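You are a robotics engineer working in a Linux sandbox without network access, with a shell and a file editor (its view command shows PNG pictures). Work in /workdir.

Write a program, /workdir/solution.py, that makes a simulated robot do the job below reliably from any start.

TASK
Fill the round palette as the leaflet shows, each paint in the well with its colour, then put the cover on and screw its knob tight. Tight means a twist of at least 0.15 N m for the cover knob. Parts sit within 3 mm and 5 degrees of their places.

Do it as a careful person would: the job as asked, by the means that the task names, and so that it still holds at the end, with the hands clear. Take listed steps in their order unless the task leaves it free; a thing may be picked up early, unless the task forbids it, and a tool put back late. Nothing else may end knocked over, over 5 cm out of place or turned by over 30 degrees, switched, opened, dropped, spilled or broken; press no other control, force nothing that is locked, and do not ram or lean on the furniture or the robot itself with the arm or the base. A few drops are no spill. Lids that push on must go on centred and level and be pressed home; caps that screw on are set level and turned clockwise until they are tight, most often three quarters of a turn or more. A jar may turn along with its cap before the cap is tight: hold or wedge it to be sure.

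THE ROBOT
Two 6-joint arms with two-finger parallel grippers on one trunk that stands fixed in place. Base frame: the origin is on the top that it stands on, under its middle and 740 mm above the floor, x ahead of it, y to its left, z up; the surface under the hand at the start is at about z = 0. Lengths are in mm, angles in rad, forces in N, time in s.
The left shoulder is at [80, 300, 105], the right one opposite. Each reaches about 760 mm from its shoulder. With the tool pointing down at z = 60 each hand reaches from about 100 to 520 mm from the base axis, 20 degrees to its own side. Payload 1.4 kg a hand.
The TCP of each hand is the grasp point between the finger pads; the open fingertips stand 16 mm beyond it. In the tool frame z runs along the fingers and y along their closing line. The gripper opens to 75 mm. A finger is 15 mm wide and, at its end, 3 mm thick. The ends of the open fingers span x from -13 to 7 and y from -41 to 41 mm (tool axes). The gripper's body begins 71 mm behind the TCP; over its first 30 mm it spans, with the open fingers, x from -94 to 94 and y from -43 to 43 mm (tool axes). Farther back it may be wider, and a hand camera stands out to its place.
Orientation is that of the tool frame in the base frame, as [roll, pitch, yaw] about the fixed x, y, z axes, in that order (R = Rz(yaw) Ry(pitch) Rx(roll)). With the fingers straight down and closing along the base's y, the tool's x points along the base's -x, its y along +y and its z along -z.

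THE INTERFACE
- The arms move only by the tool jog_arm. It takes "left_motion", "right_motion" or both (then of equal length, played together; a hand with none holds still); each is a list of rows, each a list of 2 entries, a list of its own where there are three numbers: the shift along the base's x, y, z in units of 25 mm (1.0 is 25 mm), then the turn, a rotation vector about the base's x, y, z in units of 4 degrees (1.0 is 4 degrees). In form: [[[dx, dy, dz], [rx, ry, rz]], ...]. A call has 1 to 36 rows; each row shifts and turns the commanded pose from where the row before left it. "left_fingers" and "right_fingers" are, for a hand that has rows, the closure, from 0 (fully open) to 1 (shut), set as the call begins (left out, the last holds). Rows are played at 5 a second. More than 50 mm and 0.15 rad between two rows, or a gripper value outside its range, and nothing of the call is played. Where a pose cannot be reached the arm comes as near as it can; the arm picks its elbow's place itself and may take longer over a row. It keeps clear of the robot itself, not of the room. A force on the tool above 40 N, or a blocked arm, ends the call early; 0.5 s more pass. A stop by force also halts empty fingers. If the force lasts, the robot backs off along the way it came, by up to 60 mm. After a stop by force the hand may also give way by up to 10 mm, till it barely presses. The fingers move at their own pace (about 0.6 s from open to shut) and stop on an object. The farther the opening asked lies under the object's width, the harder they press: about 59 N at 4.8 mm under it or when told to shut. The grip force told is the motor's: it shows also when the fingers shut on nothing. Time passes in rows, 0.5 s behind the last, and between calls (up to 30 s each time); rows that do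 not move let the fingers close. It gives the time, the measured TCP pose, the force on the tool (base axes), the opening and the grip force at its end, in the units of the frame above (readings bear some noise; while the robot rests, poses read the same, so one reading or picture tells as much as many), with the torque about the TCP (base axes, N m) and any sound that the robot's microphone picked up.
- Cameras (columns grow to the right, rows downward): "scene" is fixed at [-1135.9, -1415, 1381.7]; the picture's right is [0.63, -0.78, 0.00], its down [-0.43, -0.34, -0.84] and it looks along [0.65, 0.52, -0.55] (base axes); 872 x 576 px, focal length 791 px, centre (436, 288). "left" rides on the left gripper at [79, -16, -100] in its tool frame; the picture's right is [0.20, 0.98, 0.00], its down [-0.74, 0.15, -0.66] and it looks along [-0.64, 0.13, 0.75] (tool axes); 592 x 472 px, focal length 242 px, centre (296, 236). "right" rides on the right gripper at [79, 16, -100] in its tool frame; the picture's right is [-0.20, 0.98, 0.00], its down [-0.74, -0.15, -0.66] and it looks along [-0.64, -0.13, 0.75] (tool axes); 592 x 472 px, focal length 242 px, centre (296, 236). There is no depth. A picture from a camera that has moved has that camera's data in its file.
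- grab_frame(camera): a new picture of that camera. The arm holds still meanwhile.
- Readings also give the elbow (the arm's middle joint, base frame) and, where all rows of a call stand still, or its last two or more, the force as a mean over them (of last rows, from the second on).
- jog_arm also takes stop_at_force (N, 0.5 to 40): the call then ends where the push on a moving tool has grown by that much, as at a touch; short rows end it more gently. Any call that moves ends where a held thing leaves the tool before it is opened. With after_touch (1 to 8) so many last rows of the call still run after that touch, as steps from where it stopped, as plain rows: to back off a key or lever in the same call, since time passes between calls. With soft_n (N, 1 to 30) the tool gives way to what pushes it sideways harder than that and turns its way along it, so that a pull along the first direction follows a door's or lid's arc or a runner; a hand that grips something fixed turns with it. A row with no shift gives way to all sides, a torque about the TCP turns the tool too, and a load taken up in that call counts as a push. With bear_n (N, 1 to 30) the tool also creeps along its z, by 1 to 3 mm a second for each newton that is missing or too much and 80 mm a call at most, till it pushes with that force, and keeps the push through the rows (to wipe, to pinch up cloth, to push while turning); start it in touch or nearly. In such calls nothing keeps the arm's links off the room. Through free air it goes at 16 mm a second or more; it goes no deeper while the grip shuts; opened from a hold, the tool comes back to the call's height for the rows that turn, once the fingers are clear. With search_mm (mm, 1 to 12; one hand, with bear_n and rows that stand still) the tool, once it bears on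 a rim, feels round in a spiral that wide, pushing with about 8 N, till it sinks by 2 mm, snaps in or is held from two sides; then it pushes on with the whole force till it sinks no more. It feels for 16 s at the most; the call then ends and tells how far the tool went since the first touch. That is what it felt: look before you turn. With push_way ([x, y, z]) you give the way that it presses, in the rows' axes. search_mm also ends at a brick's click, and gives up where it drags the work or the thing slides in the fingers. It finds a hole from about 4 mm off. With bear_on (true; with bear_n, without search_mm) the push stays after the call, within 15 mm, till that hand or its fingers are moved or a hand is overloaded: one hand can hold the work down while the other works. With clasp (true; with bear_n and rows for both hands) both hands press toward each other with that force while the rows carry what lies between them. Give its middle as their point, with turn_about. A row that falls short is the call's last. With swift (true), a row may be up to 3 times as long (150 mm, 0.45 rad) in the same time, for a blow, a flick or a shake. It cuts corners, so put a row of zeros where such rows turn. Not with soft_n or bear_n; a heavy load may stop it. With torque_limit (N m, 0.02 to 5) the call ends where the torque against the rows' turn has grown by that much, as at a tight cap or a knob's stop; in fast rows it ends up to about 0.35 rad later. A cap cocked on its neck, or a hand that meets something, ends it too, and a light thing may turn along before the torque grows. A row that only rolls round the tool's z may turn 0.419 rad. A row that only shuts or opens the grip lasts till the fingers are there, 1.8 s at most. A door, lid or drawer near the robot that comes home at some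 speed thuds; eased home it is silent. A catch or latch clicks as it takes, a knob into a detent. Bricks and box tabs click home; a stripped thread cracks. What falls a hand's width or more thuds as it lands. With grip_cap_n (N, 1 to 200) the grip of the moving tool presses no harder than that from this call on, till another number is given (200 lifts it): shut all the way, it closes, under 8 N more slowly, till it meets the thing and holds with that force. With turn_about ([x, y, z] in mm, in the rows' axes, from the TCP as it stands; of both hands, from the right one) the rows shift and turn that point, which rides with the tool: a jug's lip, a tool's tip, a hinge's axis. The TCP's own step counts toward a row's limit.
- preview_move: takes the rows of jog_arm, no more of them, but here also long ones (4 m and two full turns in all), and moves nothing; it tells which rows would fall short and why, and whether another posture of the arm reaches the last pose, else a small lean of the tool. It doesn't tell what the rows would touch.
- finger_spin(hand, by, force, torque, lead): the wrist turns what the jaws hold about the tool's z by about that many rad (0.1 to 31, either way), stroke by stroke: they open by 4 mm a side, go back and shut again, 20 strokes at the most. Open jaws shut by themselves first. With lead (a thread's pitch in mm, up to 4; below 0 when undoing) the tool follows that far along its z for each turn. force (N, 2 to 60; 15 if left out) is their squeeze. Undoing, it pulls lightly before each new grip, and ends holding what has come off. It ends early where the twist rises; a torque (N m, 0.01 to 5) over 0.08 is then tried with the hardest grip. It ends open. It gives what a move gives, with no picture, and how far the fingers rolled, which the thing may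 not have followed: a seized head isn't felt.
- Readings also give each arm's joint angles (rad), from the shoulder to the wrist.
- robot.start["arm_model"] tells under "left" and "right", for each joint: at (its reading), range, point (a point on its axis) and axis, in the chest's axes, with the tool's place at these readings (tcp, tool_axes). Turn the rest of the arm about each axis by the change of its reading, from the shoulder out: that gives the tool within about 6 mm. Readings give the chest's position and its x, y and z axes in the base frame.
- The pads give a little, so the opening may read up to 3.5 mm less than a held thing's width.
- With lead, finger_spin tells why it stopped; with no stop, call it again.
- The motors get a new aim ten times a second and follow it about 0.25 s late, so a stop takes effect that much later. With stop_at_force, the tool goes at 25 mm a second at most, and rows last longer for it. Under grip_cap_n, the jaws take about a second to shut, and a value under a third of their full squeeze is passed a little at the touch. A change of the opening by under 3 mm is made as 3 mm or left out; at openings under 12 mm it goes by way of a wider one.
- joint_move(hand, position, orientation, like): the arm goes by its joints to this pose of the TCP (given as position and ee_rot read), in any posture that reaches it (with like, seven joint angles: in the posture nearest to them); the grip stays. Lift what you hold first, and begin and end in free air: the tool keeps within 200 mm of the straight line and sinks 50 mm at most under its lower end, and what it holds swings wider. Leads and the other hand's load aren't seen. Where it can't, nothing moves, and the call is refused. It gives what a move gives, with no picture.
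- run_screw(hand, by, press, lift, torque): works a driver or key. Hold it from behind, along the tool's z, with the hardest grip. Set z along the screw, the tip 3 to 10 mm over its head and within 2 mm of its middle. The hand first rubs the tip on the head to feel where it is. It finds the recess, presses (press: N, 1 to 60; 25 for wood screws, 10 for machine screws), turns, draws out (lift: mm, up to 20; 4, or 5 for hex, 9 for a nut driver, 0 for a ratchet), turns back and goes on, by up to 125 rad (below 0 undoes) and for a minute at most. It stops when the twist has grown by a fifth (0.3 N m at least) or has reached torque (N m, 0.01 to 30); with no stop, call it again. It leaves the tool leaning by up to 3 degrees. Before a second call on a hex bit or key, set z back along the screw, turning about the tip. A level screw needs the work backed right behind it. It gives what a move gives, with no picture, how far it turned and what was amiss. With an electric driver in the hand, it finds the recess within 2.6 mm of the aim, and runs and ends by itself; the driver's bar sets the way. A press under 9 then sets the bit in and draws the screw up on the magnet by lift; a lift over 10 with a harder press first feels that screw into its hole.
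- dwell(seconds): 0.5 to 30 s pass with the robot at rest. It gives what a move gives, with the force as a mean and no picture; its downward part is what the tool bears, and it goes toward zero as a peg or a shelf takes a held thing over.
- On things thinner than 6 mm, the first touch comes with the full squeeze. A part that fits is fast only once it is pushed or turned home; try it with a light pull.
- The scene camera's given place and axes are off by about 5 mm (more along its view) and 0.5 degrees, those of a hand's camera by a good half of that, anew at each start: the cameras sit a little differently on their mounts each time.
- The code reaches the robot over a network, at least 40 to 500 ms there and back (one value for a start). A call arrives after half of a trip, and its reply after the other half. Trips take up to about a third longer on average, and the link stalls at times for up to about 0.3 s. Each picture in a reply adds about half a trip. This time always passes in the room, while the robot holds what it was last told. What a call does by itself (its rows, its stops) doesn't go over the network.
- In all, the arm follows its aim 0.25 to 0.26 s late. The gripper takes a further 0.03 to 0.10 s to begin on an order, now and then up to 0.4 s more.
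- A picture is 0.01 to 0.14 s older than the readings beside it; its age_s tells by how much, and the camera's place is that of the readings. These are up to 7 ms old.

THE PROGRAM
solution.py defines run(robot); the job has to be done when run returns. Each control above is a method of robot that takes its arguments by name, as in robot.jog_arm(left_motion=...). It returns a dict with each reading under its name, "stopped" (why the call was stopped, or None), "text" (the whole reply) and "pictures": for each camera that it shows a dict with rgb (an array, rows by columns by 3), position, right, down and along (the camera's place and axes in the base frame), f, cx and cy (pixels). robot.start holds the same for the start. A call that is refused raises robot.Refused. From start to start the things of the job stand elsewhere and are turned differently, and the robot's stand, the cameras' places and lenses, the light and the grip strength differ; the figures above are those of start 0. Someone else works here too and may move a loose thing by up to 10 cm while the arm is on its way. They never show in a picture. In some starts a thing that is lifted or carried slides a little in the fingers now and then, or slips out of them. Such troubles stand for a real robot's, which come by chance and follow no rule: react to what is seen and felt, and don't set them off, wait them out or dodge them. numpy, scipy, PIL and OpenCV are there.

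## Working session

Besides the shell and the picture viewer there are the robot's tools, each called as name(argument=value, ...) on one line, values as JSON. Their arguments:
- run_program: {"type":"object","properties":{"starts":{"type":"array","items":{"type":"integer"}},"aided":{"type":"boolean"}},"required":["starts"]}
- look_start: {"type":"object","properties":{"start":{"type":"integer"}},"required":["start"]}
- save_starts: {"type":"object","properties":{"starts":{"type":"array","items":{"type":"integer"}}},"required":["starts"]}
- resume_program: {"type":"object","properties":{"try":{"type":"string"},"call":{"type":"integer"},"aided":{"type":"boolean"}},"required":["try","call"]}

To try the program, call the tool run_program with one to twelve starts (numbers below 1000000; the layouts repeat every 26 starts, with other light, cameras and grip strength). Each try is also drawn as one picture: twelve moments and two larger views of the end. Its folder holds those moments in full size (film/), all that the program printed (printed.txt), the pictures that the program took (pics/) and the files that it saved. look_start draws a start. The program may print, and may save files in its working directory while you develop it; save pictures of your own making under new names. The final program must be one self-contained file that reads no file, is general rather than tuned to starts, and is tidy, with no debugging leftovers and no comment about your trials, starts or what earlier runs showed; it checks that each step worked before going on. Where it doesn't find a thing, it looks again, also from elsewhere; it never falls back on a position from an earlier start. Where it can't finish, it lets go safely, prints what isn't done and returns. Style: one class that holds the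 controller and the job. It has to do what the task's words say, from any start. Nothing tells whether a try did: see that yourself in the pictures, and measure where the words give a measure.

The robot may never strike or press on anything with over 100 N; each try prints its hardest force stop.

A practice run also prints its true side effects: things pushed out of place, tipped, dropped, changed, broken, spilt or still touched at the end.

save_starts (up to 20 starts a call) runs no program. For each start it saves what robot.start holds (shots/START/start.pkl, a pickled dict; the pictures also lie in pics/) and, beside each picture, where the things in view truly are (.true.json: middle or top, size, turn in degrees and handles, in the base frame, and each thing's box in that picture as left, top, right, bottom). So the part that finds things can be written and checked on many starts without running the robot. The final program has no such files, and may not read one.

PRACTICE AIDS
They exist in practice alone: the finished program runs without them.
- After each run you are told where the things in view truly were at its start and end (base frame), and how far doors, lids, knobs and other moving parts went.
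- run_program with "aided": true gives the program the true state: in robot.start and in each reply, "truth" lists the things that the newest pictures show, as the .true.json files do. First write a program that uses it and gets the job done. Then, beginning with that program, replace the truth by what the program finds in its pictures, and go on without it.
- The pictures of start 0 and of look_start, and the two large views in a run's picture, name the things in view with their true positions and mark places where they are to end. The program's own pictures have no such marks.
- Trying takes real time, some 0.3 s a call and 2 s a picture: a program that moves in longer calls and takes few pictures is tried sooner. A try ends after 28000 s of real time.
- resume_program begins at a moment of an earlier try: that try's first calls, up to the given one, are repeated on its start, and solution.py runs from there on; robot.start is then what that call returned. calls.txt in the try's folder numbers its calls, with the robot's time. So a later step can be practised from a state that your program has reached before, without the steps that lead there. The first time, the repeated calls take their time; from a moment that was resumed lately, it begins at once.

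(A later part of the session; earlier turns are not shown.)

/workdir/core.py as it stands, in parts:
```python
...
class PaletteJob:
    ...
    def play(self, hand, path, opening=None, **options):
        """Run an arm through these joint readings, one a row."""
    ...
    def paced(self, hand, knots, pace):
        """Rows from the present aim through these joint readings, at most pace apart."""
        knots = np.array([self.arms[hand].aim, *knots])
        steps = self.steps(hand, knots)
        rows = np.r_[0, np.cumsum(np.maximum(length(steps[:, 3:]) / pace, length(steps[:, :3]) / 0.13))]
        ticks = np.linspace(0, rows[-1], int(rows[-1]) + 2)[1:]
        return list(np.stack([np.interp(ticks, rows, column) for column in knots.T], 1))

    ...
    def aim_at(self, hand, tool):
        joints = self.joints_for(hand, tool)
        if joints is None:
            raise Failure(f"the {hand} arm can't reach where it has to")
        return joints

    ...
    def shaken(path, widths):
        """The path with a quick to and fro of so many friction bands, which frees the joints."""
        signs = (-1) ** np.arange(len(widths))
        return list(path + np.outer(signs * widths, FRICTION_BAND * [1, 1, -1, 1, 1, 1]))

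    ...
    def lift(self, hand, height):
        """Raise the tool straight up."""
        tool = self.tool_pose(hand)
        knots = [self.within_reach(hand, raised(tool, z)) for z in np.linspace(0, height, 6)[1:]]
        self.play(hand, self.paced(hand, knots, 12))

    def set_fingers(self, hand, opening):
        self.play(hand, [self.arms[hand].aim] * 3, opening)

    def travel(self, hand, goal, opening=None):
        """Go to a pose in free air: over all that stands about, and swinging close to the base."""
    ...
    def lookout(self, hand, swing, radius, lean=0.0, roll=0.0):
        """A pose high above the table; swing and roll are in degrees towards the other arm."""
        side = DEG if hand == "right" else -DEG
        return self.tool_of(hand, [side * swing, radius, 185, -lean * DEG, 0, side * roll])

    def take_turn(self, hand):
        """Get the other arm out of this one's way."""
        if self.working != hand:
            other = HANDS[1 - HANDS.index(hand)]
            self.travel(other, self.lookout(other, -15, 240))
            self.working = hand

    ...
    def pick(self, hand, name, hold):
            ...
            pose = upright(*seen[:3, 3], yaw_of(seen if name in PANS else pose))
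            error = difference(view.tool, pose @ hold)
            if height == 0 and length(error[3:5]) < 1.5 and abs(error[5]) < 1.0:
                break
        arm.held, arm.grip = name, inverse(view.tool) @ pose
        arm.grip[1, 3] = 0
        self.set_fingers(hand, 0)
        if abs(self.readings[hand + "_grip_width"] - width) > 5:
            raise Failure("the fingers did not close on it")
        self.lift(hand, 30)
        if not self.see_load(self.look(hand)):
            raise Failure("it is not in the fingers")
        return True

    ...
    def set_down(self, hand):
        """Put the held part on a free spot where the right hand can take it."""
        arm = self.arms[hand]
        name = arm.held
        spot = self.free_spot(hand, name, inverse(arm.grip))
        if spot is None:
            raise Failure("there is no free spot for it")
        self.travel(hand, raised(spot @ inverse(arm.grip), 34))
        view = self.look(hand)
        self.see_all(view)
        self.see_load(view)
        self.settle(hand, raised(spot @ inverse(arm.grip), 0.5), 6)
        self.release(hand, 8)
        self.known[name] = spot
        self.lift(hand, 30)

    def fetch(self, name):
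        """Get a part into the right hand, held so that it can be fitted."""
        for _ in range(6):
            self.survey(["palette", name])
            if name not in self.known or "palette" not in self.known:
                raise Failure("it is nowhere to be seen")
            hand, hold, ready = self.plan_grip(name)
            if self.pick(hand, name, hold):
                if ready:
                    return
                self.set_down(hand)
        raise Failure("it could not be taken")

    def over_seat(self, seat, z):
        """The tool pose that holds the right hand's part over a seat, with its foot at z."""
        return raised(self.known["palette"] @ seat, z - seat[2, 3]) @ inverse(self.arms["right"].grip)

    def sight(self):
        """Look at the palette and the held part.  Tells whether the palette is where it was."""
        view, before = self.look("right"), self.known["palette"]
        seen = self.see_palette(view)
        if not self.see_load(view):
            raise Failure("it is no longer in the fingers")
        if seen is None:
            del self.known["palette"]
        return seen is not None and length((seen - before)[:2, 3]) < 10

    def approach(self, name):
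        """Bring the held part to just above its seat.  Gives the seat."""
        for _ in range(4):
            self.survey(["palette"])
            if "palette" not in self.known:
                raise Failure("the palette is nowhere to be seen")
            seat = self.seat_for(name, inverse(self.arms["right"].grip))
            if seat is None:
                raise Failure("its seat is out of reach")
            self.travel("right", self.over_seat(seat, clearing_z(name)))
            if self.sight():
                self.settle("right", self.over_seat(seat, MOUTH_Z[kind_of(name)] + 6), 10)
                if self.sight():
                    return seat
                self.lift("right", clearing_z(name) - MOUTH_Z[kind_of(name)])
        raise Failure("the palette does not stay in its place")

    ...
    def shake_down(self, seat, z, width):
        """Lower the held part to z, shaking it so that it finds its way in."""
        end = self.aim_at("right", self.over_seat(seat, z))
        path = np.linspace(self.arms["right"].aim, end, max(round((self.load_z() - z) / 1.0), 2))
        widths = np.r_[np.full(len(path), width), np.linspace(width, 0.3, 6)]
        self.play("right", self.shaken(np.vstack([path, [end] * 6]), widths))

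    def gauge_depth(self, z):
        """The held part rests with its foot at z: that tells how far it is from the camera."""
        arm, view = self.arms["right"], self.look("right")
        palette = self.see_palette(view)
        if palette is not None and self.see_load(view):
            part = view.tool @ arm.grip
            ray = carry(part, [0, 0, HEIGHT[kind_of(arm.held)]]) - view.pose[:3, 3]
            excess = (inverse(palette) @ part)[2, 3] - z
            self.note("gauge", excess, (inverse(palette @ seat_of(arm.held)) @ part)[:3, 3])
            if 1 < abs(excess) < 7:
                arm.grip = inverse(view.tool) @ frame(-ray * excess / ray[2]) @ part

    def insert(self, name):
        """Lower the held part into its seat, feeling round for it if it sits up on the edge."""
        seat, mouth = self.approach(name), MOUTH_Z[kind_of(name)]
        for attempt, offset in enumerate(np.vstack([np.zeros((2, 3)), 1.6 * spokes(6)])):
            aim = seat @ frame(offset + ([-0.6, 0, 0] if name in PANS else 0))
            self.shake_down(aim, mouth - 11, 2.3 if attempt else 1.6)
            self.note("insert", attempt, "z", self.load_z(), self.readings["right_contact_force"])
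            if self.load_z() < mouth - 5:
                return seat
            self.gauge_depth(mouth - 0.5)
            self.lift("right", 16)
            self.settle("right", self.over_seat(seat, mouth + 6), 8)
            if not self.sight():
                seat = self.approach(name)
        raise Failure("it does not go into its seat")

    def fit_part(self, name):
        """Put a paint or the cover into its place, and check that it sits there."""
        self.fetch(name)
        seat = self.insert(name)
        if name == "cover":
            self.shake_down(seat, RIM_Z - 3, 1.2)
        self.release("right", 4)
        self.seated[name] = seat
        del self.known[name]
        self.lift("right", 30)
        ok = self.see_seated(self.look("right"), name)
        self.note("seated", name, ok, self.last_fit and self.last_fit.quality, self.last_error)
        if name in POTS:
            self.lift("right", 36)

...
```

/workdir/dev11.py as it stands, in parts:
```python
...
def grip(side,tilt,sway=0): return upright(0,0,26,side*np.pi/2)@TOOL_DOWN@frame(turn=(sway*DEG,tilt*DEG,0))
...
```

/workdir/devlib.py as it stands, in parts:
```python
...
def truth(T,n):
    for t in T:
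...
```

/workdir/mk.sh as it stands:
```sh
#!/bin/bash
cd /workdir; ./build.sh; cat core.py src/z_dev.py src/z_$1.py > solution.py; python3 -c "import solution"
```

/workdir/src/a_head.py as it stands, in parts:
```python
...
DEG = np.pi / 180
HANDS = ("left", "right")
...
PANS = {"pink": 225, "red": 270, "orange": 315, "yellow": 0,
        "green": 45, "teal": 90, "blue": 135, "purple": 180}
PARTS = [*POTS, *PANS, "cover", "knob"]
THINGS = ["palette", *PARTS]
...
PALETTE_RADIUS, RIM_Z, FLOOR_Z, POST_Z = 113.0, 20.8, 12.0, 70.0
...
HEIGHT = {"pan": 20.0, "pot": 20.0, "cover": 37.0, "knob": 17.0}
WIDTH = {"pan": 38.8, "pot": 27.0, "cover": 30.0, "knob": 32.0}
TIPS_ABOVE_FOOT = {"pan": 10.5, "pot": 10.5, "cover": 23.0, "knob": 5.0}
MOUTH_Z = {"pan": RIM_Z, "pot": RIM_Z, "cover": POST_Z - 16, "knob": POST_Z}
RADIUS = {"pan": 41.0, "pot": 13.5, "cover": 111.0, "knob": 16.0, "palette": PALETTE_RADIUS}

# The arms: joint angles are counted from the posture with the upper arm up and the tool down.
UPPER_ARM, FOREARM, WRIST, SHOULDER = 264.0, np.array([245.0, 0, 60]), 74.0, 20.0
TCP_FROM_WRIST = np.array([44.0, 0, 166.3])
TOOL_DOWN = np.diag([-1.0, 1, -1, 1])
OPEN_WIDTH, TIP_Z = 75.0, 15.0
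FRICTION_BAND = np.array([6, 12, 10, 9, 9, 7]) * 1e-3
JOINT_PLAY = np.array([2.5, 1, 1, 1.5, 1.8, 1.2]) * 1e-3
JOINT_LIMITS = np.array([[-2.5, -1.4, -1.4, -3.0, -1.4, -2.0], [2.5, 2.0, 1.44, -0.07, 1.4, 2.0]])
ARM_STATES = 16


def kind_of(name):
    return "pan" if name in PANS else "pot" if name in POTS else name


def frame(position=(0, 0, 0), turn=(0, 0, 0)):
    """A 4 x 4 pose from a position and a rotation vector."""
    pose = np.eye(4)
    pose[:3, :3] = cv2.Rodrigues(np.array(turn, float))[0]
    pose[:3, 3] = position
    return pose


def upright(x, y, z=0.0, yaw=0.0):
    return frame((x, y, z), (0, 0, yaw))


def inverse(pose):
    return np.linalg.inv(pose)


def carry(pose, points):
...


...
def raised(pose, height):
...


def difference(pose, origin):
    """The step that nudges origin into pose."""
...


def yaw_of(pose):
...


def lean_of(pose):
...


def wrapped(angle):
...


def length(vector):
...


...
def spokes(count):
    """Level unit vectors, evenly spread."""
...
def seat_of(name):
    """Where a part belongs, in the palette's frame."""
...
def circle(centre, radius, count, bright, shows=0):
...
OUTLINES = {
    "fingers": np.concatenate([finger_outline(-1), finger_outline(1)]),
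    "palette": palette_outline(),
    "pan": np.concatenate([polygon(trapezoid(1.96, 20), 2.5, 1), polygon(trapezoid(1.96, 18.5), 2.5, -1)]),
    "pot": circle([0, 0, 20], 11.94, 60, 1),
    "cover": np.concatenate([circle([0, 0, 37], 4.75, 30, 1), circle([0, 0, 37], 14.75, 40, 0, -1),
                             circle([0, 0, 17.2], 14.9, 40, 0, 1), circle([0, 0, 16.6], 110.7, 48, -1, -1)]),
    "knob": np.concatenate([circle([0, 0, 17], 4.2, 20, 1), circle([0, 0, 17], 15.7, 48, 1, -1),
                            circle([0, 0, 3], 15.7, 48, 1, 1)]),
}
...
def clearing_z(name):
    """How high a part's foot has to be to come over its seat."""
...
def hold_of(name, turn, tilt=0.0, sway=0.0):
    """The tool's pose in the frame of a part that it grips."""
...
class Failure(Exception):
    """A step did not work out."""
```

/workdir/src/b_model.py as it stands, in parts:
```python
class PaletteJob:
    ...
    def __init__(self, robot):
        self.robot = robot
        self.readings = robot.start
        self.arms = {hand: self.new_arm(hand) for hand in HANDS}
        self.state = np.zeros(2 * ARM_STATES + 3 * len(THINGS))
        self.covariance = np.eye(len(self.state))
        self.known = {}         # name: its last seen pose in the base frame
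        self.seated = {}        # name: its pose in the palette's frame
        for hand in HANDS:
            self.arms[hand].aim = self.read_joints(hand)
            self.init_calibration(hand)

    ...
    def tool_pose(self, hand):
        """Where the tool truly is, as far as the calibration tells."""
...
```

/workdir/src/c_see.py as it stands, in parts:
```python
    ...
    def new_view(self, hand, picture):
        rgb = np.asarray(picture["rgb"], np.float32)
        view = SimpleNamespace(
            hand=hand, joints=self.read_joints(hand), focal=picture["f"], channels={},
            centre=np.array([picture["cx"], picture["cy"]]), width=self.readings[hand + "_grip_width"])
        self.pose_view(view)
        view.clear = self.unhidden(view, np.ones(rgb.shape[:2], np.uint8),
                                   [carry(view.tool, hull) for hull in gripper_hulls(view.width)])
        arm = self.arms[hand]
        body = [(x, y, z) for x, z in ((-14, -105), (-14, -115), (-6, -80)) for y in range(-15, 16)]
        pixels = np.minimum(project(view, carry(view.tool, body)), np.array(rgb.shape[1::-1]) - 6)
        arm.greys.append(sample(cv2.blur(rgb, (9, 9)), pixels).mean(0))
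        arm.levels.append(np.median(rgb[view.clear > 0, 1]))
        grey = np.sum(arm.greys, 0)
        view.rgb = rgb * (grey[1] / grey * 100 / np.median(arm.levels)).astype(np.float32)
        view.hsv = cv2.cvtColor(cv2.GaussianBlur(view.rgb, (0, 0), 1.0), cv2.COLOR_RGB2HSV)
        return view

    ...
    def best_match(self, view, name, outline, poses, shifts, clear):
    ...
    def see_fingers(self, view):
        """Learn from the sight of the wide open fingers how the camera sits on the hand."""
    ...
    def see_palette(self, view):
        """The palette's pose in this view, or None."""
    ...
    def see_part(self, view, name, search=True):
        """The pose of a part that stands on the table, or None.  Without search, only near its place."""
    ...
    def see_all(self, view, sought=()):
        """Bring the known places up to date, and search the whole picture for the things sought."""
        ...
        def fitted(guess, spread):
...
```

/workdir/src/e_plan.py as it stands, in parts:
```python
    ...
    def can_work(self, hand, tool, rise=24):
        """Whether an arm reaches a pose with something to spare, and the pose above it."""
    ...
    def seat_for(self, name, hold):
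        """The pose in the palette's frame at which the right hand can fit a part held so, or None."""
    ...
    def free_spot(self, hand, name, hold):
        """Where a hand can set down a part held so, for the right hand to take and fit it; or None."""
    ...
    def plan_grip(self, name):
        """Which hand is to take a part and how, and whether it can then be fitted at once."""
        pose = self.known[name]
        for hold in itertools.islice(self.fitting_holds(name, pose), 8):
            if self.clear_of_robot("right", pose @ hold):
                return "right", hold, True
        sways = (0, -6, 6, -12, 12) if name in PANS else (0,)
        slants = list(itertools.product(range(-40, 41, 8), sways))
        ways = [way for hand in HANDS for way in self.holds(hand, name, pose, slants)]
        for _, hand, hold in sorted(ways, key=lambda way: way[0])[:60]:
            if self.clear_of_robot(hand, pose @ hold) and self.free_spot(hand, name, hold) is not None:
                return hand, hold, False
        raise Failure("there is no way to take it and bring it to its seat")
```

View /workdir/tmp/a.png

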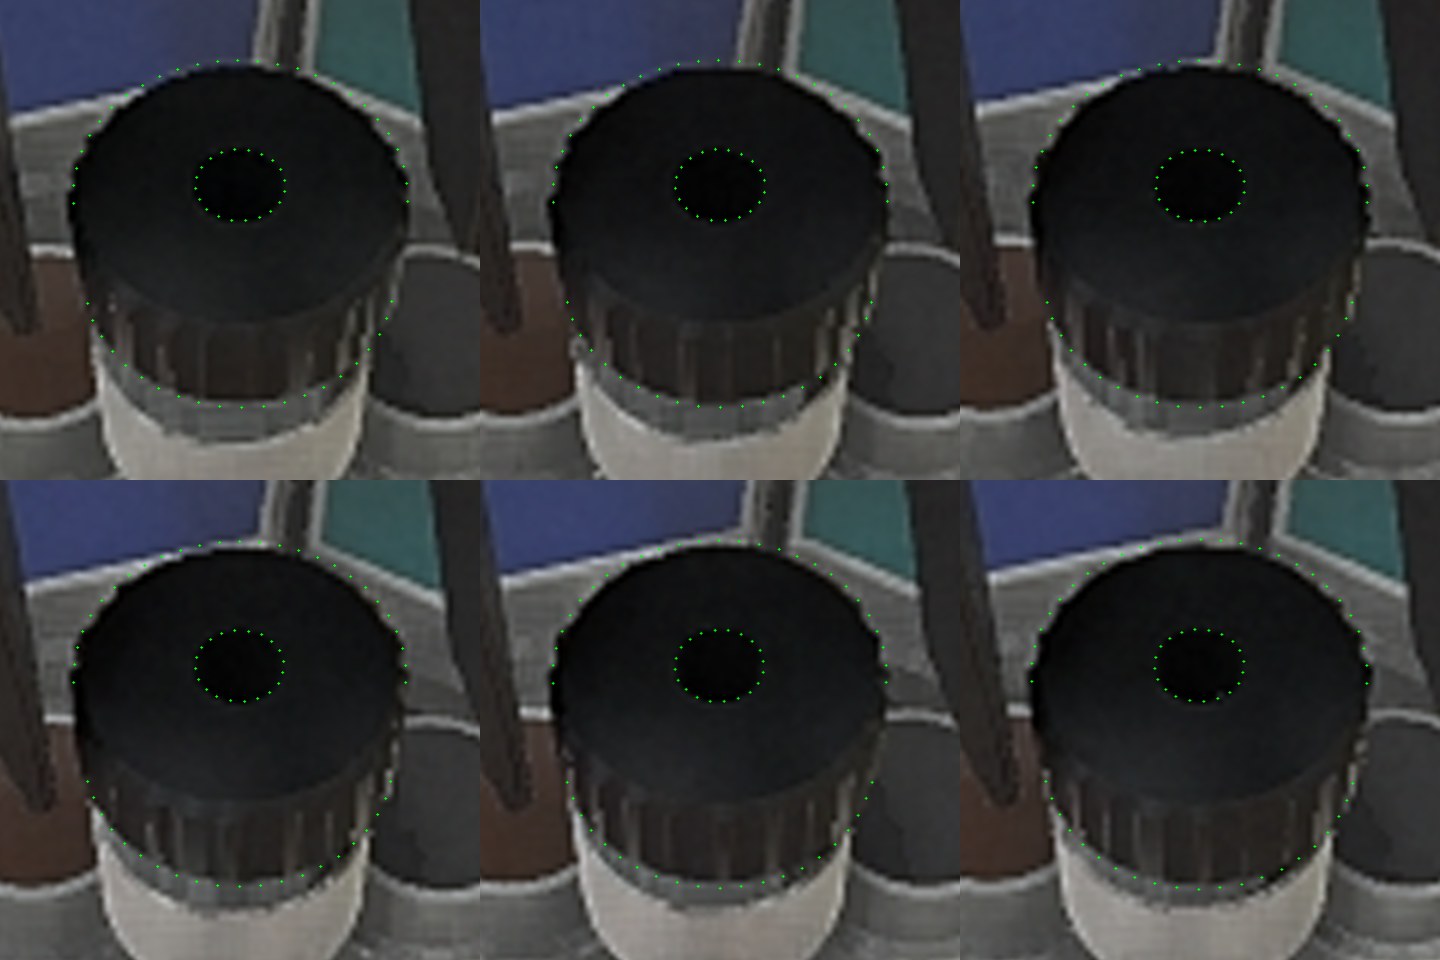

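```bash
cd /workdir && python3 - <<'EOF'
p='src/a_head.py'; s=open(p).read()
s=s.replace('''circle([0, 0, 17], 15.7, 48, 1, -1),
                            circle([0, 0, 3], 15.7, 48, 1, 1)]),''','''circle([0, 0, 16.1], 15.7, 48, 1, -1),
                            circle([0, 0, 2.6], 15.6, 48, 1, 1)]),''')
s=s.replace('''MOUTH_Z = {"pan": RIM_Z, "pot": RIM_Z, "cover": POST_Z - 16, "knob": POST_Z}
RADIUS = {"pan": 41.0, "pot": 13.5, "cover": 111.0, "knob": 16.0, "palette": PALETTE_RADIUS}
''','''RADIUS = {"pan": 41.0, "pot": 13.5, "cover": 111.0, "knob": 16.0, "palette": PALETTE_RADIUS}

# The height of a part's foot where it enters its seat, and how far it then sinks.
MOUTH_Z = {"pan": RIM_Z, "pot": RIM_Z, "cover": POST_Z - 17, "knob": POST_Z}
SINK = {"pan": 9.0, "pot": 9.0, "cover": 9.0, "knob": 4.5}

# The knob's thread, and the twist in N m that it is given beyond the wrist's own friction.
PITCH, TWIST = 1.25, 0.3
''')
open(p,'w').write(s)
p='src/b_model.py'; s=open(p).read()
s=s.replace('''        self.seated = {}        # name: its pose in the palette's frame
''','''        self.seated = {}        # name: its pose in the palette's frame
        self.working = None     # the hand that the other one has made way for
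''')
open(p,'w').write(s)
EOF
cat > src/f_job.py <<'EOF'
    # ------------------------------------------------------------ fetching

    def survey(self, wanted):
        """Look round the table until the wanted things are found, first with the nearer hand."""
        for nearer, (hand, *lookout) in itertools.product((True, False), LOOKOUTS):
            missing = [name for name in wanted if name not in self.known]
            if any(((name in PANS or name == "knob") == (hand == "left")) == nearer for name in missing):
                self.take_turn(hand)
                self.travel(hand, self.lookout(hand, *lookout), None if self.arms[hand].held else OPEN_WIDTH)
                self.see_all(self.look(hand), missing)

    def find(self, *names):
        self.survey(names)
        for name in names:
            if name not in self.known:
                raise Failure(f"{title_of(name)} is nowhere to be seen")

    def grips(self, hand, name):
        """Whether the fingers are as far apart as that part is wide."""
        return abs(self.readings[hand + "_grip_width"] - WIDTH[kind_of(name)]) < 5

    def pick(self, hand, name, hold):
        """Take a part from the table, unless it turns out to lie somewhere else."""
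        arm, pose = self.arms[hand], self.known[name]
        self.take_turn(hand)
        self.travel(hand, raised(pose @ hold, 36), WIDTH[kind_of(name)] + 22)
        for height in (36, 20, 0, 0, 0):
            if height < 36:
                self.settle(hand, raised(pose @ hold, height), 8 if height else 12)
            view = self.look(hand)
            if height == 36:
                self.see_all(view, [name])
            seen = self.see_part(view, name)
            if seen is None:
                del self.known[name]
            if seen is None or length((seen - pose)[:2, 3]) > 25:
                return
            pose = upright(*seen[:3, 3], yaw_of(seen if name in PANS else pose))
            error = difference(view.tool, pose @ hold)
            if height == 0 and length(error[3:5]) < 1.5 and abs(error[5]) < 1.0:
                break
        arm.held, arm.grip = name, inverse(view.tool) @ pose
        arm.grip[1, 3] = 0
        self.set_fingers(hand, 0)
        if not self.grips(hand, name):
            raise Failure("the fingers did not close on it")
        self.lift(hand, 30)
        self.check_load(self.look(hand))

    def check_load(self, view):
        if not (self.grips(view.hand, self.arms[view.hand].held) and self.see_load(view)):
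            raise Failure("it is no longer in the fingers")

    def release(self, hand, gap):
        arm = self.arms[hand]
        self.set_fingers(hand, WIDTH[kind_of(arm.held)] + 2 * gap)
        arm.held = None

    def set_down(self, hand):
        """Put the held part on a free spot where the right hand can take it."""
        arm = self.arms[hand]
        name = arm.held
        spot = self.free_spot(hand, name, inverse(arm.grip))
        if spot is None:
            raise Failure("there is no free spot for it")
        self.travel(hand, raised(spot @ inverse(arm.grip), 34))
        view = self.look(hand)
        self.see_all(view)
        self.check_load(view)
        self.settle(hand, raised(spot @ inverse(arm.grip), 0.5), 6)
        self.release(hand, 8)
        self.known[name] = spot
        self.lift(hand, 30)

    def fetch(self, name):
        """Get a part into the right hand, held so that it can be fitted."""
        for _ in range(10):
            holder = next((hand for hand in HANDS if self.arms[hand].held), None)
            if holder is None:
                self.find("palette", name)
                hand, hold = self.plan_grip(name)
                self.pick(hand, name, hold)
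            elif holder == "right" and self.seat_for(name, inverse(self.arms[holder].grip)) is not None:
                return
            else:
                self.set_down(holder)
        raise Failure("it could not be taken")

    # ------------------------------------------------------------ fitting

    def over_seat(self, seat, z):
        """The tool pose that holds the right hand's part over a seat, with its foot at z."""
        return raised(self.known["palette"] @ seat, z - seat[2, 3]) @ inverse(self.arms["right"].grip)

    def sight(self):
        """Look at the palette and the held part.  Tells whether the palette is where it was."""
        view, before = self.look("right"), self.known["palette"]
        seen = self.see_palette(view)
        self.check_load(view)
        if seen is None:
            del self.known["palette"]
        return seen is not None and length((seen - before)[:2, 3]) < 10

    def approach(self, name):
        """Bring the held part to just above its seat.  Gives the seat."""
        for _ in range(4):
            self.find("palette")
            seat = self.seat_for(name, inverse(self.arms["right"].grip))
            if seat is None:
                raise Failure("its seat is out of reach")
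            self.travel("right", self.over_seat(seat, clearing_z(name)))
            if self.sight():
                self.settle("right", self.over_seat(seat, MOUTH_Z[kind_of(name)] + 6), 10)
                if self.sight():
                    return seat
                self.lift("right", clearing_z(name) - MOUTH_Z[kind_of(name)])
        raise Failure("the palette does not stay in its place")

    def load_z(self):
        return (self.tool_pose("right") @ self.arms["right"].grip)[2, 3]

    def shake_down(self, seat, z, width):
        """Lower the held part to z, shaking it so that it finds its way in."""
        end = self.aim_at("right", self.over_seat(seat, z))
        path = np.linspace(self.arms["right"].aim, end, max(round(self.load_z() - z), 2))
        widths = np.r_[np.full(len(path), width), np.linspace(width, 0.3, 6)]
        self.play("right", self.shaken(np.vstack([path, [end] * 6]), widths))

    def gauge_depth(self, z):
        """The held part rests with its foot at z: that tells how far it is from the camera."""
        arm, view = self.arms["right"], self.look("right")
        palette = self.see_palette(view)
        self.check_load(view)
        if palette is not None:
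            part = view.tool @ arm.grip
            ray = carry(part, [0, 0, HEIGHT[kind_of(arm.held)]]) - view.pose[:3, 3]
            excess = (inverse(palette) @ part)[2, 3] - z
            if 1 < abs(excess) < 7:
                arm.grip = inverse(view.tool) @ frame(-ray * excess / ray[2]) @ part

    def insert(self, name):
        """Lower the held part into its seat, feeling round for it if it sits up on the edge."""
        seat, mouth, sink = self.approach(name), MOUTH_Z[kind_of(name)], SINK[kind_of(name)]
        for attempt, offset in enumerate(np.vstack([np.zeros((2, 3)), 1.6 * spokes(6)])):
            aim = seat @ frame(offset + ([-0.6, 0, 0] if name in PANS else 0))
            self.shake_down(aim, mouth - sink - 3, 2.3 if attempt else 1.6)
            if self.load_z() < mouth - sink / 2:
                return seat
            self.gauge_depth(mouth - 0.5)
            self.lift("right", 16)
            self.settle("right", self.over_seat(seat, mouth + 6), 8)
            if not self.sight():
                seat = self.approach(name)
        raise Failure("it does not go into its seat")

    def fit_part(self, name):
        """Put a paint or the cover into its place, and check that it sits there."""
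        self.fetch(name)
        seat = self.insert(name)
        if name == "cover":
            self.shake_down(seat, RIM_Z - 3, 1.2)
        self.release("right", 4)
        self.seated[name] = seat
        del self.known[name]
        for _ in range(2):
            self.lift("right", 30)
            if self.see_seated(self.look("right"), name):
                return
        del self.seated[name]
        raise Failure("it does not sit in its seat")

EOF
cat > src/g_knob.py <<'EOF'
    # ------------------------------------------------------------ screwing the knob

    def at_knob(self, z, yaw):
        """The tool pose that grips the knob on the post, with its foot at z."""
        return upright(*self.known["palette"][:2, 3], z, yaw) @ hold_of("knob", 0)

    def stroke_yaws(self, z):
        """The yaws through which the right hand can turn the knob, in clockwise order."""
        x, y = self.known["palette"][:2, 3] - self.arms["right"].base[:2]
        yaws = np.arctan2(y, x) + np.arange(105, -106, -5) * DEG
        yaws = [yaw for yaw in yaws if self.can_work("right", self.at_knob(z, yaw), 4)]
        if len(yaws) < 6:
            raise Failure("the post is out of reach")
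        return yaws

    def twist(self, angle, pace, push=0.0, **options):
        """Turn the hand clockwise about the post, following the thread.  Tells whether it got there."""
        x, y = self.known["palette"][:2, 3]
        tool = upright(-x, -y, -push) @ self.tool_pose("right")
        turns = np.linspace(0, angle, int(angle / pace) + 2)[1:]
        path = [self.aim_at("right", upright(x, y, -PITCH * turn / (2 * np.pi), -turn) @ tool)
                for turn in turns]
        try:
            self.play("right", path, **options)
        except Failure:
            return False
        return True

    def takes_twist(self, friction):
        """Whether the gripped knob stands a twist without turning on."""
        for angle in (0.06, 0.08, 0.1):
            self.twist(angle, 0.02)
            if self.readings["right_moment"][2] > friction + TWIST:
                return True
        return False

    def screw_knob(self):
        """Set the knob on the post and turn it, stroke by stroke, until it is down and tight."""
        if "knob" not in self.seated:
            self.fetch("knob")
            self.seated["knob"] = self.insert("knob")
            self.arms["right"].held = None
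            del self.known["knob"]
        down, z, drags, turned = seat_of("knob")[2, 3], MOUTH_Z["knob"] - SINK["knob"], [], 0.0
        for _ in range(60):
            yaws, start = self.stroke_yaws(z), yaw_of(self.tool_pose("right") @ TOOL_DOWN)
            tight = False
            if self.grips("right", "knob"):
                angle = max(wrapped(start - yaws[len(yaws) // 2]) + yaws[len(yaws) // 2] - yaws[-1], 0.1)
                if self.twist(angle, 0.125 if z > down + 1.5 else 0.07, 2.0, torque_limit=TWIST):
                    drags.append(self.readings["right_moment"][2])
                else:
                    tight = self.takes_twist(np.clip(np.median(drags or [0.1]), 0, 0.2))
                turned += angle
            self.set_fingers("right", WIDTH["knob"] + 14)
            yaw = yaw_of(self.tool_pose("right") @ TOOL_DOWN)
            back = np.linspace(yaws[-1] + wrapped(yaw - yaws[-1] - 2) + 2, yaws[0], 16)
            self.play("right", self.paced("right", [self.aim_at("right", self.at_knob(z + 1, yaw)) for yaw in back], 25))
            self.settle("right", self.at_knob(z, yaws[0]), 6)
            z = self.see_knob(self.look("right"), z)
            if z is None:
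                del self.seated["knob"]
                raise Failure("it is not on the post")
            if tight and z < down + 1.2:
                return
            if turned > 70:
                break
            self.set_fingers("right", 0)
        raise Failure("it does not come tight")

EOF
cat > src/h_main.py <<'EOF'
    # ------------------------------------------------------------ the job

    def begin(self):
        for hand in HANDS:
            picture = self.readings["pictures"][hand]
            self.see_fingers(self.new_view(hand, picture))
            self.see_all(self.new_view(hand, picture), THINGS)
        self.survey(THINGS)

    def recover(self, name):
        """After a mishap: get the working hand into free air, and see what has become of the part."""
        hand = self.working
        arm = self.arms[hand]
        self.readings = self.robot.dwell(seconds=1.0)
        if arm.held and not self.grips(hand, name):
            self.known.pop(name, None)
            arm.held = None
        self.lift(hand, max(110 - self.tool_pose(hand)[2, 3], 10))
        if not arm.held:
            self.set_fingers(hand, OPEN_WIDTH)
        view = self.look(hand)
        self.see_all(view, [name])

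    def do(self, name):
        """Fit one part, beginning again after each mishap."""
        for attempt in range(8):
            try:
                if attempt:
                    self.recover(name)
                return self.screw_knob() if name == "knob" else self.fit_part(name)
            except (Failure, self.robot.Refused) as failure:
                reason = failure
                print(f"{title_of(name)}: {reason}")
        raise Failure(reason)

    def leave(self):
        """Put down what is still held, and draw both hands back."""
        for hand in HANDS:
            try:
                if self.arms[hand].held:
                    self.set_down(hand)
                self.lift(hand, 30)
                self.travel(hand, self.lookout(hand, -15, 240))
            except (Failure, self.robot.Refused) as failure:
                print(f"the {hand} hand can't draw back: {failure}")

    def run(self):
        undone = list(PARTS)
        try:
            self.begin()
            while undone:
                self.do(undone[0])
                undone.pop(0)
        except (Failure, self.robot.Refused) as failure:
            print(f"Not done: {', '.join(map(title_of, undone))} ({failure}).")
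        else:
            print("The palette is filled, its cover is on and the knob is tight.")
        self.leave()
EOF
python3 - <<'EOF'
p='/workdir/src/a_head.py'; s=open(p).read()
s=s.replace('''ARM_STATES = 16

''','''ARM_STATES = 16

# Places to look from: hand, swing towards the other arm (degrees), radius, lean (degrees).
LOOKOUTS = [("right", 25, 300, 0), ("right", 45, 230, 10), ("right", 0, 250, 10), ("right", -35, 230, 10),
            ("right", -20, 330, 0), ("right", -70, 200, 0), ("right", -110, 190, 0), ("right", 60, 330, 0),
            ("right", 85, 200, 0), ("left", 10, 300, 15), ("left", 35, 330, 15), ("left", 55, 300, 5),
            ("left", 30, 200, 0), ("left", -10, 220, 0)]

''')
s=s.replace('''def frame(position''','''def title_of(name):
    return f"the {name} {kind_of(name)}" if kind_of(name) != name else f"the {name}"


def frame(position''')
open(p,'w').write(s)
p='/workdir/src/e_plan.py'; s=open(p).read()
s=s.replace('''        """Which hand is to take a part and how, and whether it can then be fitted at once."""''','''        """Which hand is to take a part and how: if it can be, so that it can be fitted at once."""''')
s=s.replace('return "right", hold, True','return "right", hold').replace('return hand, hold, False','return hand, hold')
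open(p,'w').write(s)
p='/workdir/src/c_see.py'; s=open(p).read()
s=s.rstrip('\n')+'''

    def see_knob(self, view, z):
        """How high the knob's foot is on the post, looking near z; None if it isn't there."""
        palette = self.see_palette(view)
        if palette is None:
            return None
        outline, shifts = OUTLINES["knob"], np.outer(np.arange(-6, 6, 0.5), [0, 0, 1])
        guess = self.best_match(view, "knob", outline, [raised(palette, z)], shifts, view.clear)
        prior = guess, np.diag([0.003, 0.003, 0.01, 0.2, 0.2, 3]) ** 2
        fit = self.fit(view, "knob", outline, guess, prior, view.clear)
        self.last_fit = fit
        return (inverse(palette) @ fit.pose)[2, 3] if fit and fit.quality > 0.45 else None

'''
open(p,'w').write(s)
EOF
cat > src/z_dev.py <<'EOF'


import pickle, time
np.set_printoptions(suppress=True, linewidth=170, precision=2)
def tname(n): return {'palette':'round palette','cover':'palette cover','knob':'cover knob'}.get(n) or f"{n} paint {kind_of(n)}"
class Spy:
    def __init__(s, robot):
        s.robot, s.start, s.Refused, s.n, s.truth, s.log = robot, robot.start, robot.Refused, 0, {}, []
    def __getattr__(s, name):
        def call(**kw):
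            s.n += 1; r = getattr(s.robot, name)(**kw)
            for t in r.get('truth') or []: s.truth[t['name']] = t
            s.log.append((s.n, name, kw, {k: v for k, v in r.items() if k != 'pictures'}))
            return r
        return call
def show(p): return 'None' if p is None else f"{p[:3,3]} yaw {yaw_of(p)/DEG:.1f} lean {lean_of(p)/DEG:.1f}"
def showd(d): return f"rot {d[:3]/DEG} pos {d[3:]}"
class Dev(PaletteJob):
    views = []; lines = []; last_error = None; last_fit = None; events = []
    def note(s, *a): s.lines.append(' '.join([f"[{s.robot.n} t={s.readings['time']:.0f}]"] + [str(x) for x in a]))
    def event(s, *a): s.note('!!', *a); s.events.append(s.lines[-1])
    def true(s, n):
        t = s.robot.truth.get(tname(n)); return t and (t['centre'], t['yaw'], t['tilt'])
    def q(s): return 'q %.2f' % (s.last_fit.quality if s.last_fit else -1)
    def see_load(s, view):
        before = s.arms[view.hand].grip; s.slid = False; ok = super().see_load(view); a = s.arms[view.hand]
        (s.event if s.slid or not ok else s.note)('load', a.held, ok, showd(difference(a.grip, before)), s.q(), 'w', view.width, 'SLID' if s.slid else '', s.true(a.held))
        return ok
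    def plan_grip(s, name):
        t = time.time(); r = super().plan_grip(name)
        s.note('plan', name, r[0], show(r[1] @ TOOL_DOWN), 'at', show(s.known[name]), '%.1fs' % (time.time() - t)); return r
    def settle(s, hand, tool, rows=14):
        super().settle(hand, tool, rows); s.note('settle', showd(difference(s.tool_pose(hand), tool)))
    def shake_down(s, seat, z, width):
        super().shake_down(seat, z, width); s.note('shaken to %.1f z %.1f' % (z, s.load_z()), s.readings['right_contact_force'])
    def gauge_depth(s, z):
        g = s.arms['right'].grip; super().gauge_depth(z); s.event('gauge', s.arms['right'].held, showd(difference(s.arms['right'].grip, g)), s.true(s.arms['right'].held))
    def see_seated(s, view, name):
        ok = super().see_seated(view, name); (s.note if ok else s.event)('seated', name, ok, s.q(), s.last_error, s.true(name)); return ok
    def see_knob(s, view, z):
        z = super().see_knob(view, z); s.note('knob z', z, s.q(), s.true('knob'), s.true('palette')); return z
    def twist(s, angle, pace, push=0.0, **o):
        ok = super().twist(angle, pace, push, **o); s.note('twist %.2f' % angle, ok, s.readings['right_moment'], s.readings['right_contact_force'], s.readings['right_gripper_force']); return ok
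    def takes_twist(s, friction):
        ok = super().takes_twist(friction); s.event('takes twist', ok, 'friction', friction, 'read', s.readings['right_moment'][2]); return ok
    def recover(s, name):
        s.event('recover', name, s.true(name)); super().recover(name); s.event('recovered', show(s.known.get(name)), s.true(name))
    def do(s, name):
        if s.CP: s.checkpoint(name)
        return super().do(name)
    CP = True
    def look(s, hand):
        v = super().look(hand)
        s.views.append(dict(n=s.robot.n, hand=hand, readings={k: x for k, x in s.readings.items() if k != 'pictures'}, state=s.state.copy(), cov=s.covariance.astype(np.float32), known=dict(s.known), seated=dict(s.seated), held=s.arms[hand].held, grip=s.arms[hand].grip))
        return v
    def dump(s):
        pickle.dump((s.robot.start, s.robot.log, s.views), open('log.pkl', 'wb'))
        open('notes.txt', 'w').write('\n'.join(s.lines) + '\n')
    def checkpoint(s, tag):
        pickle.dump({k: v for k, v in s.__dict__.items() if k not in ('robot', 'views', 'last_fit')}, open(f'cp_{tag}.pkl', 'wb'))
        s.note('checkpoint', tag)
def resumed(robot, path):
    J = Dev.__new__(Dev); J.__dict__.update(pickle.load(open(path, 'rb'))); J.robot = Spy(robot); J.robot.start = None
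    return J
EOF
cat > src/z_full.py <<'EOF'
def run(robot):
    J = Dev(Spy(robot))
    try:
        J.run()
    finally:
        J.dump()
EOF
./mk.sh full
```

```text
(no output)
```

run_program(starts=[1,4,8,13], aided=true)

```text
start 1: the program ran to its end; ended at 870 s after 486 calls; force stops 0; side effects: none; picture: runs/014_start1/film.png
truly, at the start (base frame, mm): round palette middle [316.0, -147.0, 35.0], turned -95.0 degrees; blue paint pan middle [129.0, -43.0, 10.0], turned -32.0 degrees; red paint pan middle [313.0, 29.0, 10.0], turned 7.0 degrees; green paint pan middle [435.0, 30.0, 10.0], turned 4.0 degrees; yellow paint pan middle [127.0, 96.0, 10.0], turned 44.0 degrees; purple paint pan middle [209.0, 126.0, 10.0], turned 6.0 degrees; orange paint pan middle [412.0, 131.0, 10.0], turned -3.0 degrees; teal paint pan middle [228.0, 239.0, 10.0], turned -9.0 degrees; pink paint pan middle [328.0, 157.0, 10.0], turned 3.0 degrees; black paint pot middle [200.0, -339.0, 10.0], turned -98.0 degrees; brown paint pot middle [185.0, -411.0, 10.0], turned -94.0 degrees; palette cover middle [352.0, -462.0, 18.0], turned -91.0 degrees; cover knob middle [396.0, 213.0, 9.0], turned -99.0 degrees; palette leaflet middle [594.0, -156.0, 133.0], turned -91.0 degrees; saucer middle [7.0, -485.0, 14.0], turned -90.0 degrees
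truly, at the end (base frame, mm): round palette middle [316.0, -147.0, 35.0], turned -95.0 degrees; blue paint pan middle [269.0, -90.0, 22.0], turned 130.0 degrees; red paint pan middle [309.0, -220.0, 22.0], turned -95.0 degrees; green paint pan middle [374.0, -100.0, 22.0], turned 40.0 degrees; yellow paint pan middle [390.0, -154.0, 22.0], turned -6.0 degrees; purple paint pan middle [243.0, -140.0, 22.0], turned 175.0 degrees; orange paint pan middle [363.0, -203.0, 22.0], turned -51.0 degrees; teal paint pan middle [323.0, -73.0, 22.0], turned 84.0 degrees; pink paint pan middle [260.0, -193.0, 22.0], turned -140.0 degrees; grey paint pot middle [329.0, -172.0, 22.0], turned 178.0 degrees; brown paint pot middle [288.0, -144.0, 22.0], turned -67.0 degrees; palette cover middle [317.0, -147.0, 39.0], turned -32.0 degrees; cover knob middle [316.0, -147.0, 66.0], turned 164.0 degrees; saucer middle [7.0, -485.0, 14.0], turned -90.0 degrees; unfinished study middle [32.0, -630.0, 33.0], turned -90.0 degrees; panel rest middle [32.0, -630.0, 14.0], turned -90.0 degrees
The palette is filled, its cover is on and the knob is tight.

start 4: the program ran to its end; ended at 1724 s after 1185 calls; force stops 0; side effects: none; picture: runs/014_start4/film.png
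truly, at the start (base frame, mm): round palette middle [396.0, -194.0, 35.0], turned -86.0 degrees; blue paint pan middle [297.0, -15.0, 10.0], turned -12.0 degrees; red paint pan middle [399.0, -16.0, 10.0], turned 4.0 degrees; green paint pan middle [473.0, -15.0, 10.0], turned 12.0 degrees; yellow paint pan middle [208.0, 82.0, 10.0], turned -16.0 degrees; purple paint pan middle [385.0, 77.0, 10.0], turned 6.0 degrees; orange paint pan middle [513.0, 83.0, 10.0], turned -37.0 degrees; teal paint pan middle [308.0, 106.0, 10.0], turned -20.0 degrees; pink paint pan middle [333.0, 204.0, 10.0], turned 13.0 degrees; grey paint pot middle [200.0, -250.0, 10.0], turned -65.0 degrees; black paint pot middle [144.0, -399.0, 10.0], turned -69.0 degrees; brown paint pot middle [215.0, -507.0, 10.0], turned -58.0 degrees; palette cover middle [407.0, -466.0, 18.0], turned -88.0 degrees; cover knob middle [444.0, 202.0, 9.0], turned -89.0 degrees; palette leaflet middle [641.0, -209.0, 133.0], turned -91.0 degrees; saucer middle [57.0, -535.0, 14.0], turned -90.0 degrees
truly, at the end (base frame, mm): round palette middle [396.0, -194.0, 35.0], turned -86.0 degrees; blue paint pan middle [297.0, -15.0, 10.0], turned -12.0 degrees; red paint pan middle [399.0, -16.0, 10.0], turned 4.0 degrees; green paint pan middle [473.0, -15.0, 10.0], turned 12.0 degrees; yellow paint pan middle [208.0, 82.0, 10.0], turned -16.0 degrees; purple paint pan middle [385.0, 77.0, 10.0], turned 6.0 degrees; orange paint pan middle [513.0, 83.0, 10.0], turned -37.0 degrees; teal paint pan middle [308.0, 106.0, 10.0], turned -20.0 degrees; pink paint pan middle [333.0, 204.0, 10.0], turned 13.0 degrees; grey paint pot middle [200.0, -250.0, 10.0], turned -65.0 degrees; black paint pot middle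 [409.0, -169.0, 22.0], turned 70.0 degrees; brown paint pot middle [215.0, -507.0, 10.0], turned -58.0 degrees; palette cover middle [407.0, -466.0, 18.0], turned -88.0 degrees; cover knob middle [444.0, 202.0, 9.0], turned -89.0 degrees; saucer middle [57.0, -535.0, 14.0], turned -90.0 degrees; unfinished study middle [82.0, -680.0, 33.0], turned -90.0 degrees
the grey pot: the grey pot is nowhere to be seen
the grey pot: the grey pot is nowhere to be seen
the grey pot: it could not be taken
the grey pot: the grey pot is nowhere to be seen
the grey pot: it could not be taken
the grey pot: it could not be taken
the grey pot: it could not be taken
the grey pot: the grey pot is nowhere to be seen
Not done: the grey pot, the brown pot, the pink pan, the red pan, the orange pan, the yellow pan, the green pan, the teal pan, the blue pan, the purple pan, the cover, the knob (the grey pot is nowhere to be seen).

start 8: the program ran to its end; ended at 519 s after 377 calls; force stops 0; side effects: none; picture: runs/014_start8/film.png
truly, at the start (base frame, mm): round palette middle [246.0, -48.0, 35.0], turned -95.0 degrees; blue paint pan middle [68.0, 110.0, 10.0], turned -23.0 degrees; red paint pan middle [260.0, 127.0, 10.0], turned -3.0 degrees; green paint pan middle [323.0, 135.0, 10.0], turned 12.0 degrees; yellow paint pan middle [129.0, 218.0, 10.0], turned 15.0 degrees; purple paint pan middle [252.0, 217.0, 10.0], turned 6.0 degrees; orange paint pan middle [398.0, 219.0, 10.0], turned 11.0 degrees; teal paint pan middle [171.0, 339.0, 10.0], turned 7.0 degrees; pink paint pan middle [242.0, 312.0, 10.0], turned -11.0 degrees; grey paint pot middle [76.0, -100.0, 10.0], turned -112.0 degrees; black paint pot middle [55.0, -153.0, 10.0], turned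 -61.0 degrees; brown paint pot middle [-33.0, -248.0, 10.0], turned -84.0 degrees; palette cover middle [256.0, -314.0, 18.0], turned -89.0 degrees; cover knob middle [332.0, 304.0, 9.0], turned -92.0 degrees; palette leaflet middle [488.0, -50.0, 133.0], turned -90.0 degrees
truly, at the end (base frame, mm): round palette middle [246.0, -48.0, 35.0], turned -95.0 degrees; blue paint pan middle [68.0, 110.0, 10.0], turned -23.0 degrees; red paint pan middle [260.0, 127.0, 10.0], turned -3.0 degrees; green paint pan middle [323.0, 135.0, 10.0], turned 12.0 degrees; yellow paint pan middle [129.0, 218.0, 10.0], turned 15.0 degrees; purple paint pan middle [252.0, 217.0, 10.0], turned 6.0 degrees; orange paint pan middle [398.0, 219.0, 10.0], turned 11.0 degrees; teal paint pan middle [171.0, 339.0, 10.0], turned 7.0 degrees; pink paint pan middle [242.0, 312.0, 10.0], turned -11.0 degrees; grey paint pot middle [258.0, -73.0, 22.0], turned 119.0 degrees; black paint pot middle [261.0, -24.0, 22.0], turned -82.0 degrees; brown paint pot middle [-33.0, -248.0, 10.0], turned -84.0 degrees; palette cover middle [256.0, -314.0, 18.0], turned -89.0 degrees; cover knob middle [332.0, 304.0, 9.0], turned -92.0 degrees; palette leaflet middle [488.0, -50.0, 133.0], turned -90.0 degrees; saucer middle [-93.0, -385.0, 14.0], turned -90.0 degrees
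the brown pot: the brown pot is nowhere to be seen
the brown pot: the brown pot is nowhere to be seen
the brown pot: the brown pot is nowhere to be seen
the brown pot: the brown pot is nowhere to be seen
the brown pot: the brown pot is nowhere to be seen
the brown pot: the brown pot is nowhere to be seen
the brown pot: the brown pot is nowhere to be seen
the brown pot: the brown pot is nowhere to be seen
Not done: the brown pot, the pink pan, the red pan, the orange pan, the yellow pan, the green pan, the teal pan, the blue pan, the purple pan, the cover, the knob (the brown pot is nowhere to be seen).

start 13: the program ran to its end; ended at 956 s after 792 calls; force stops 4, the hardest at 41 N; side effects: none; picture: runs/014_start13/film.png
truly, at the start (base frame, mm): round palette middle [341.0, -200.0, 35.0], turned -95.0 degrees; blue paint pan middle [284.0, -17.0, 10.0], turned -16.0 degrees; red paint pan middle [408.0, -21.0, 10.0], turned 4.0 degrees; green paint pan middle [474.0, -21.0, 10.0], turned 13.0 degrees; yellow paint pan middle [200.0, 60.0, 10.0], turned 21.0 degrees; purple paint pan middle [363.0, 72.0, 10.0], turned 4.0 degrees; orange paint pan middle [546.0, 79.0, 10.0], turned -27.0 degrees; teal paint pan middle [294.0, 147.0, 10.0], turned 8.0 degrees; pink paint pan middle [387.0, 198.0, 10.0], turned -5.0 degrees; grey paint pot middle [125.0, -238.0, 10.0], turned -71.0 degrees; black paint pot middle [264.0, -405.0, 10.0], turned -101.0 degrees; brown paint pot middle [172.0, -415.0, 10.0], turned -100.0 degrees; palette cover middle [414.0, -454.0, 18.0], turned -90.0 degrees; cover knob middle [426.0, 64.0, 9.0], turned -58.0 degrees; palette leaflet middle [646.0, -233.0, 133.0], turned -91.0 degrees; saucer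 middle [57.0, -535.0, 14.0], turned -90.0 degrees
truly, at the end (base frame, mm): round palette middle [341.0, -200.0, 35.0], turned -95.0 degrees; blue paint pan middle [284.0, -17.0, 10.0], turned -16.0 degrees; red paint pan middle [408.0, -21.0, 10.0], turned 4.0 degrees; green paint pan middle [474.0, -21.0, 10.0], turned 13.0 degrees; yellow paint pan middle [200.0, 60.0, 10.0], turned 21.0 degrees; purple paint pan middle [363.0, 72.0, 10.0], turned 4.0 degrees; orange paint pan middle [546.0, 79.0, 10.0], turned -27.0 degrees; teal paint pan middle [294.0, 147.0, 10.0], turned 8.0 degrees; pink paint pan middle [387.0, 198.0, 10.0], turned -5.0 degrees; grey paint pot middle [125.0, -238.0, 10.0], turned -71.0 degrees; black paint pot middle [358.0, -177.0, 22.0], turned -15.0 degrees; brown paint pot middle [172.0, -415.0, 10.0], turned -100.0 degrees; palette cover middle [414.0, -454.0, 18.0], turned -90.0 degrees; cover knob middle [426.0, 64.0, 9.0], turned -58.0 degrees; saucer middle [57.0, -535.0, 14.0], turned -90.0 degrees; unfinished study middle [82.0, -680.0, 33.0], turned -90.0 degrees
the grey pot: it could not be taken
the grey pot: the grey pot is nowhere to be seen
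the grey pot: the right arm stopped: stopped in row 19 (right hand): the force on the tool passed its limit at 40 N (the readings are from after the stop); the commanded pose is now the measured one
the grey pot: it could not be taken
the grey pot: the grey pot is nowhere to be seen
the grey pot: the right arm stopped: stopped in row 19 (right hand): the force on the tool passed its limit at 41 N (the readings are from after the stop); the commanded pose is now the measured one
the grey pot: the right arm stopped: stopped in row 3 (right hand): the force on the tool passed its limit at 40 N (the readings are from after the stop); the commanded pose is now the measured one
the grey pot: the right arm stopped: stopped in row 2 (right hand): the force on the tool passed its limit at 40 N (the readings are from after the stop); the commanded pose is now the measured one
Not done: the grey pot, the brown pot, the pink pan, the red pan, the orange pan, the yellow pan, the green pan, the teal pan, the blue pan, the purple pan, the cover, the knob (the right arm stopped: stopped in row 2 (right hand): the force on the tool passed its limit at 40 N (the readings are from after the stop); the commanded pose is now the measured one).
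```

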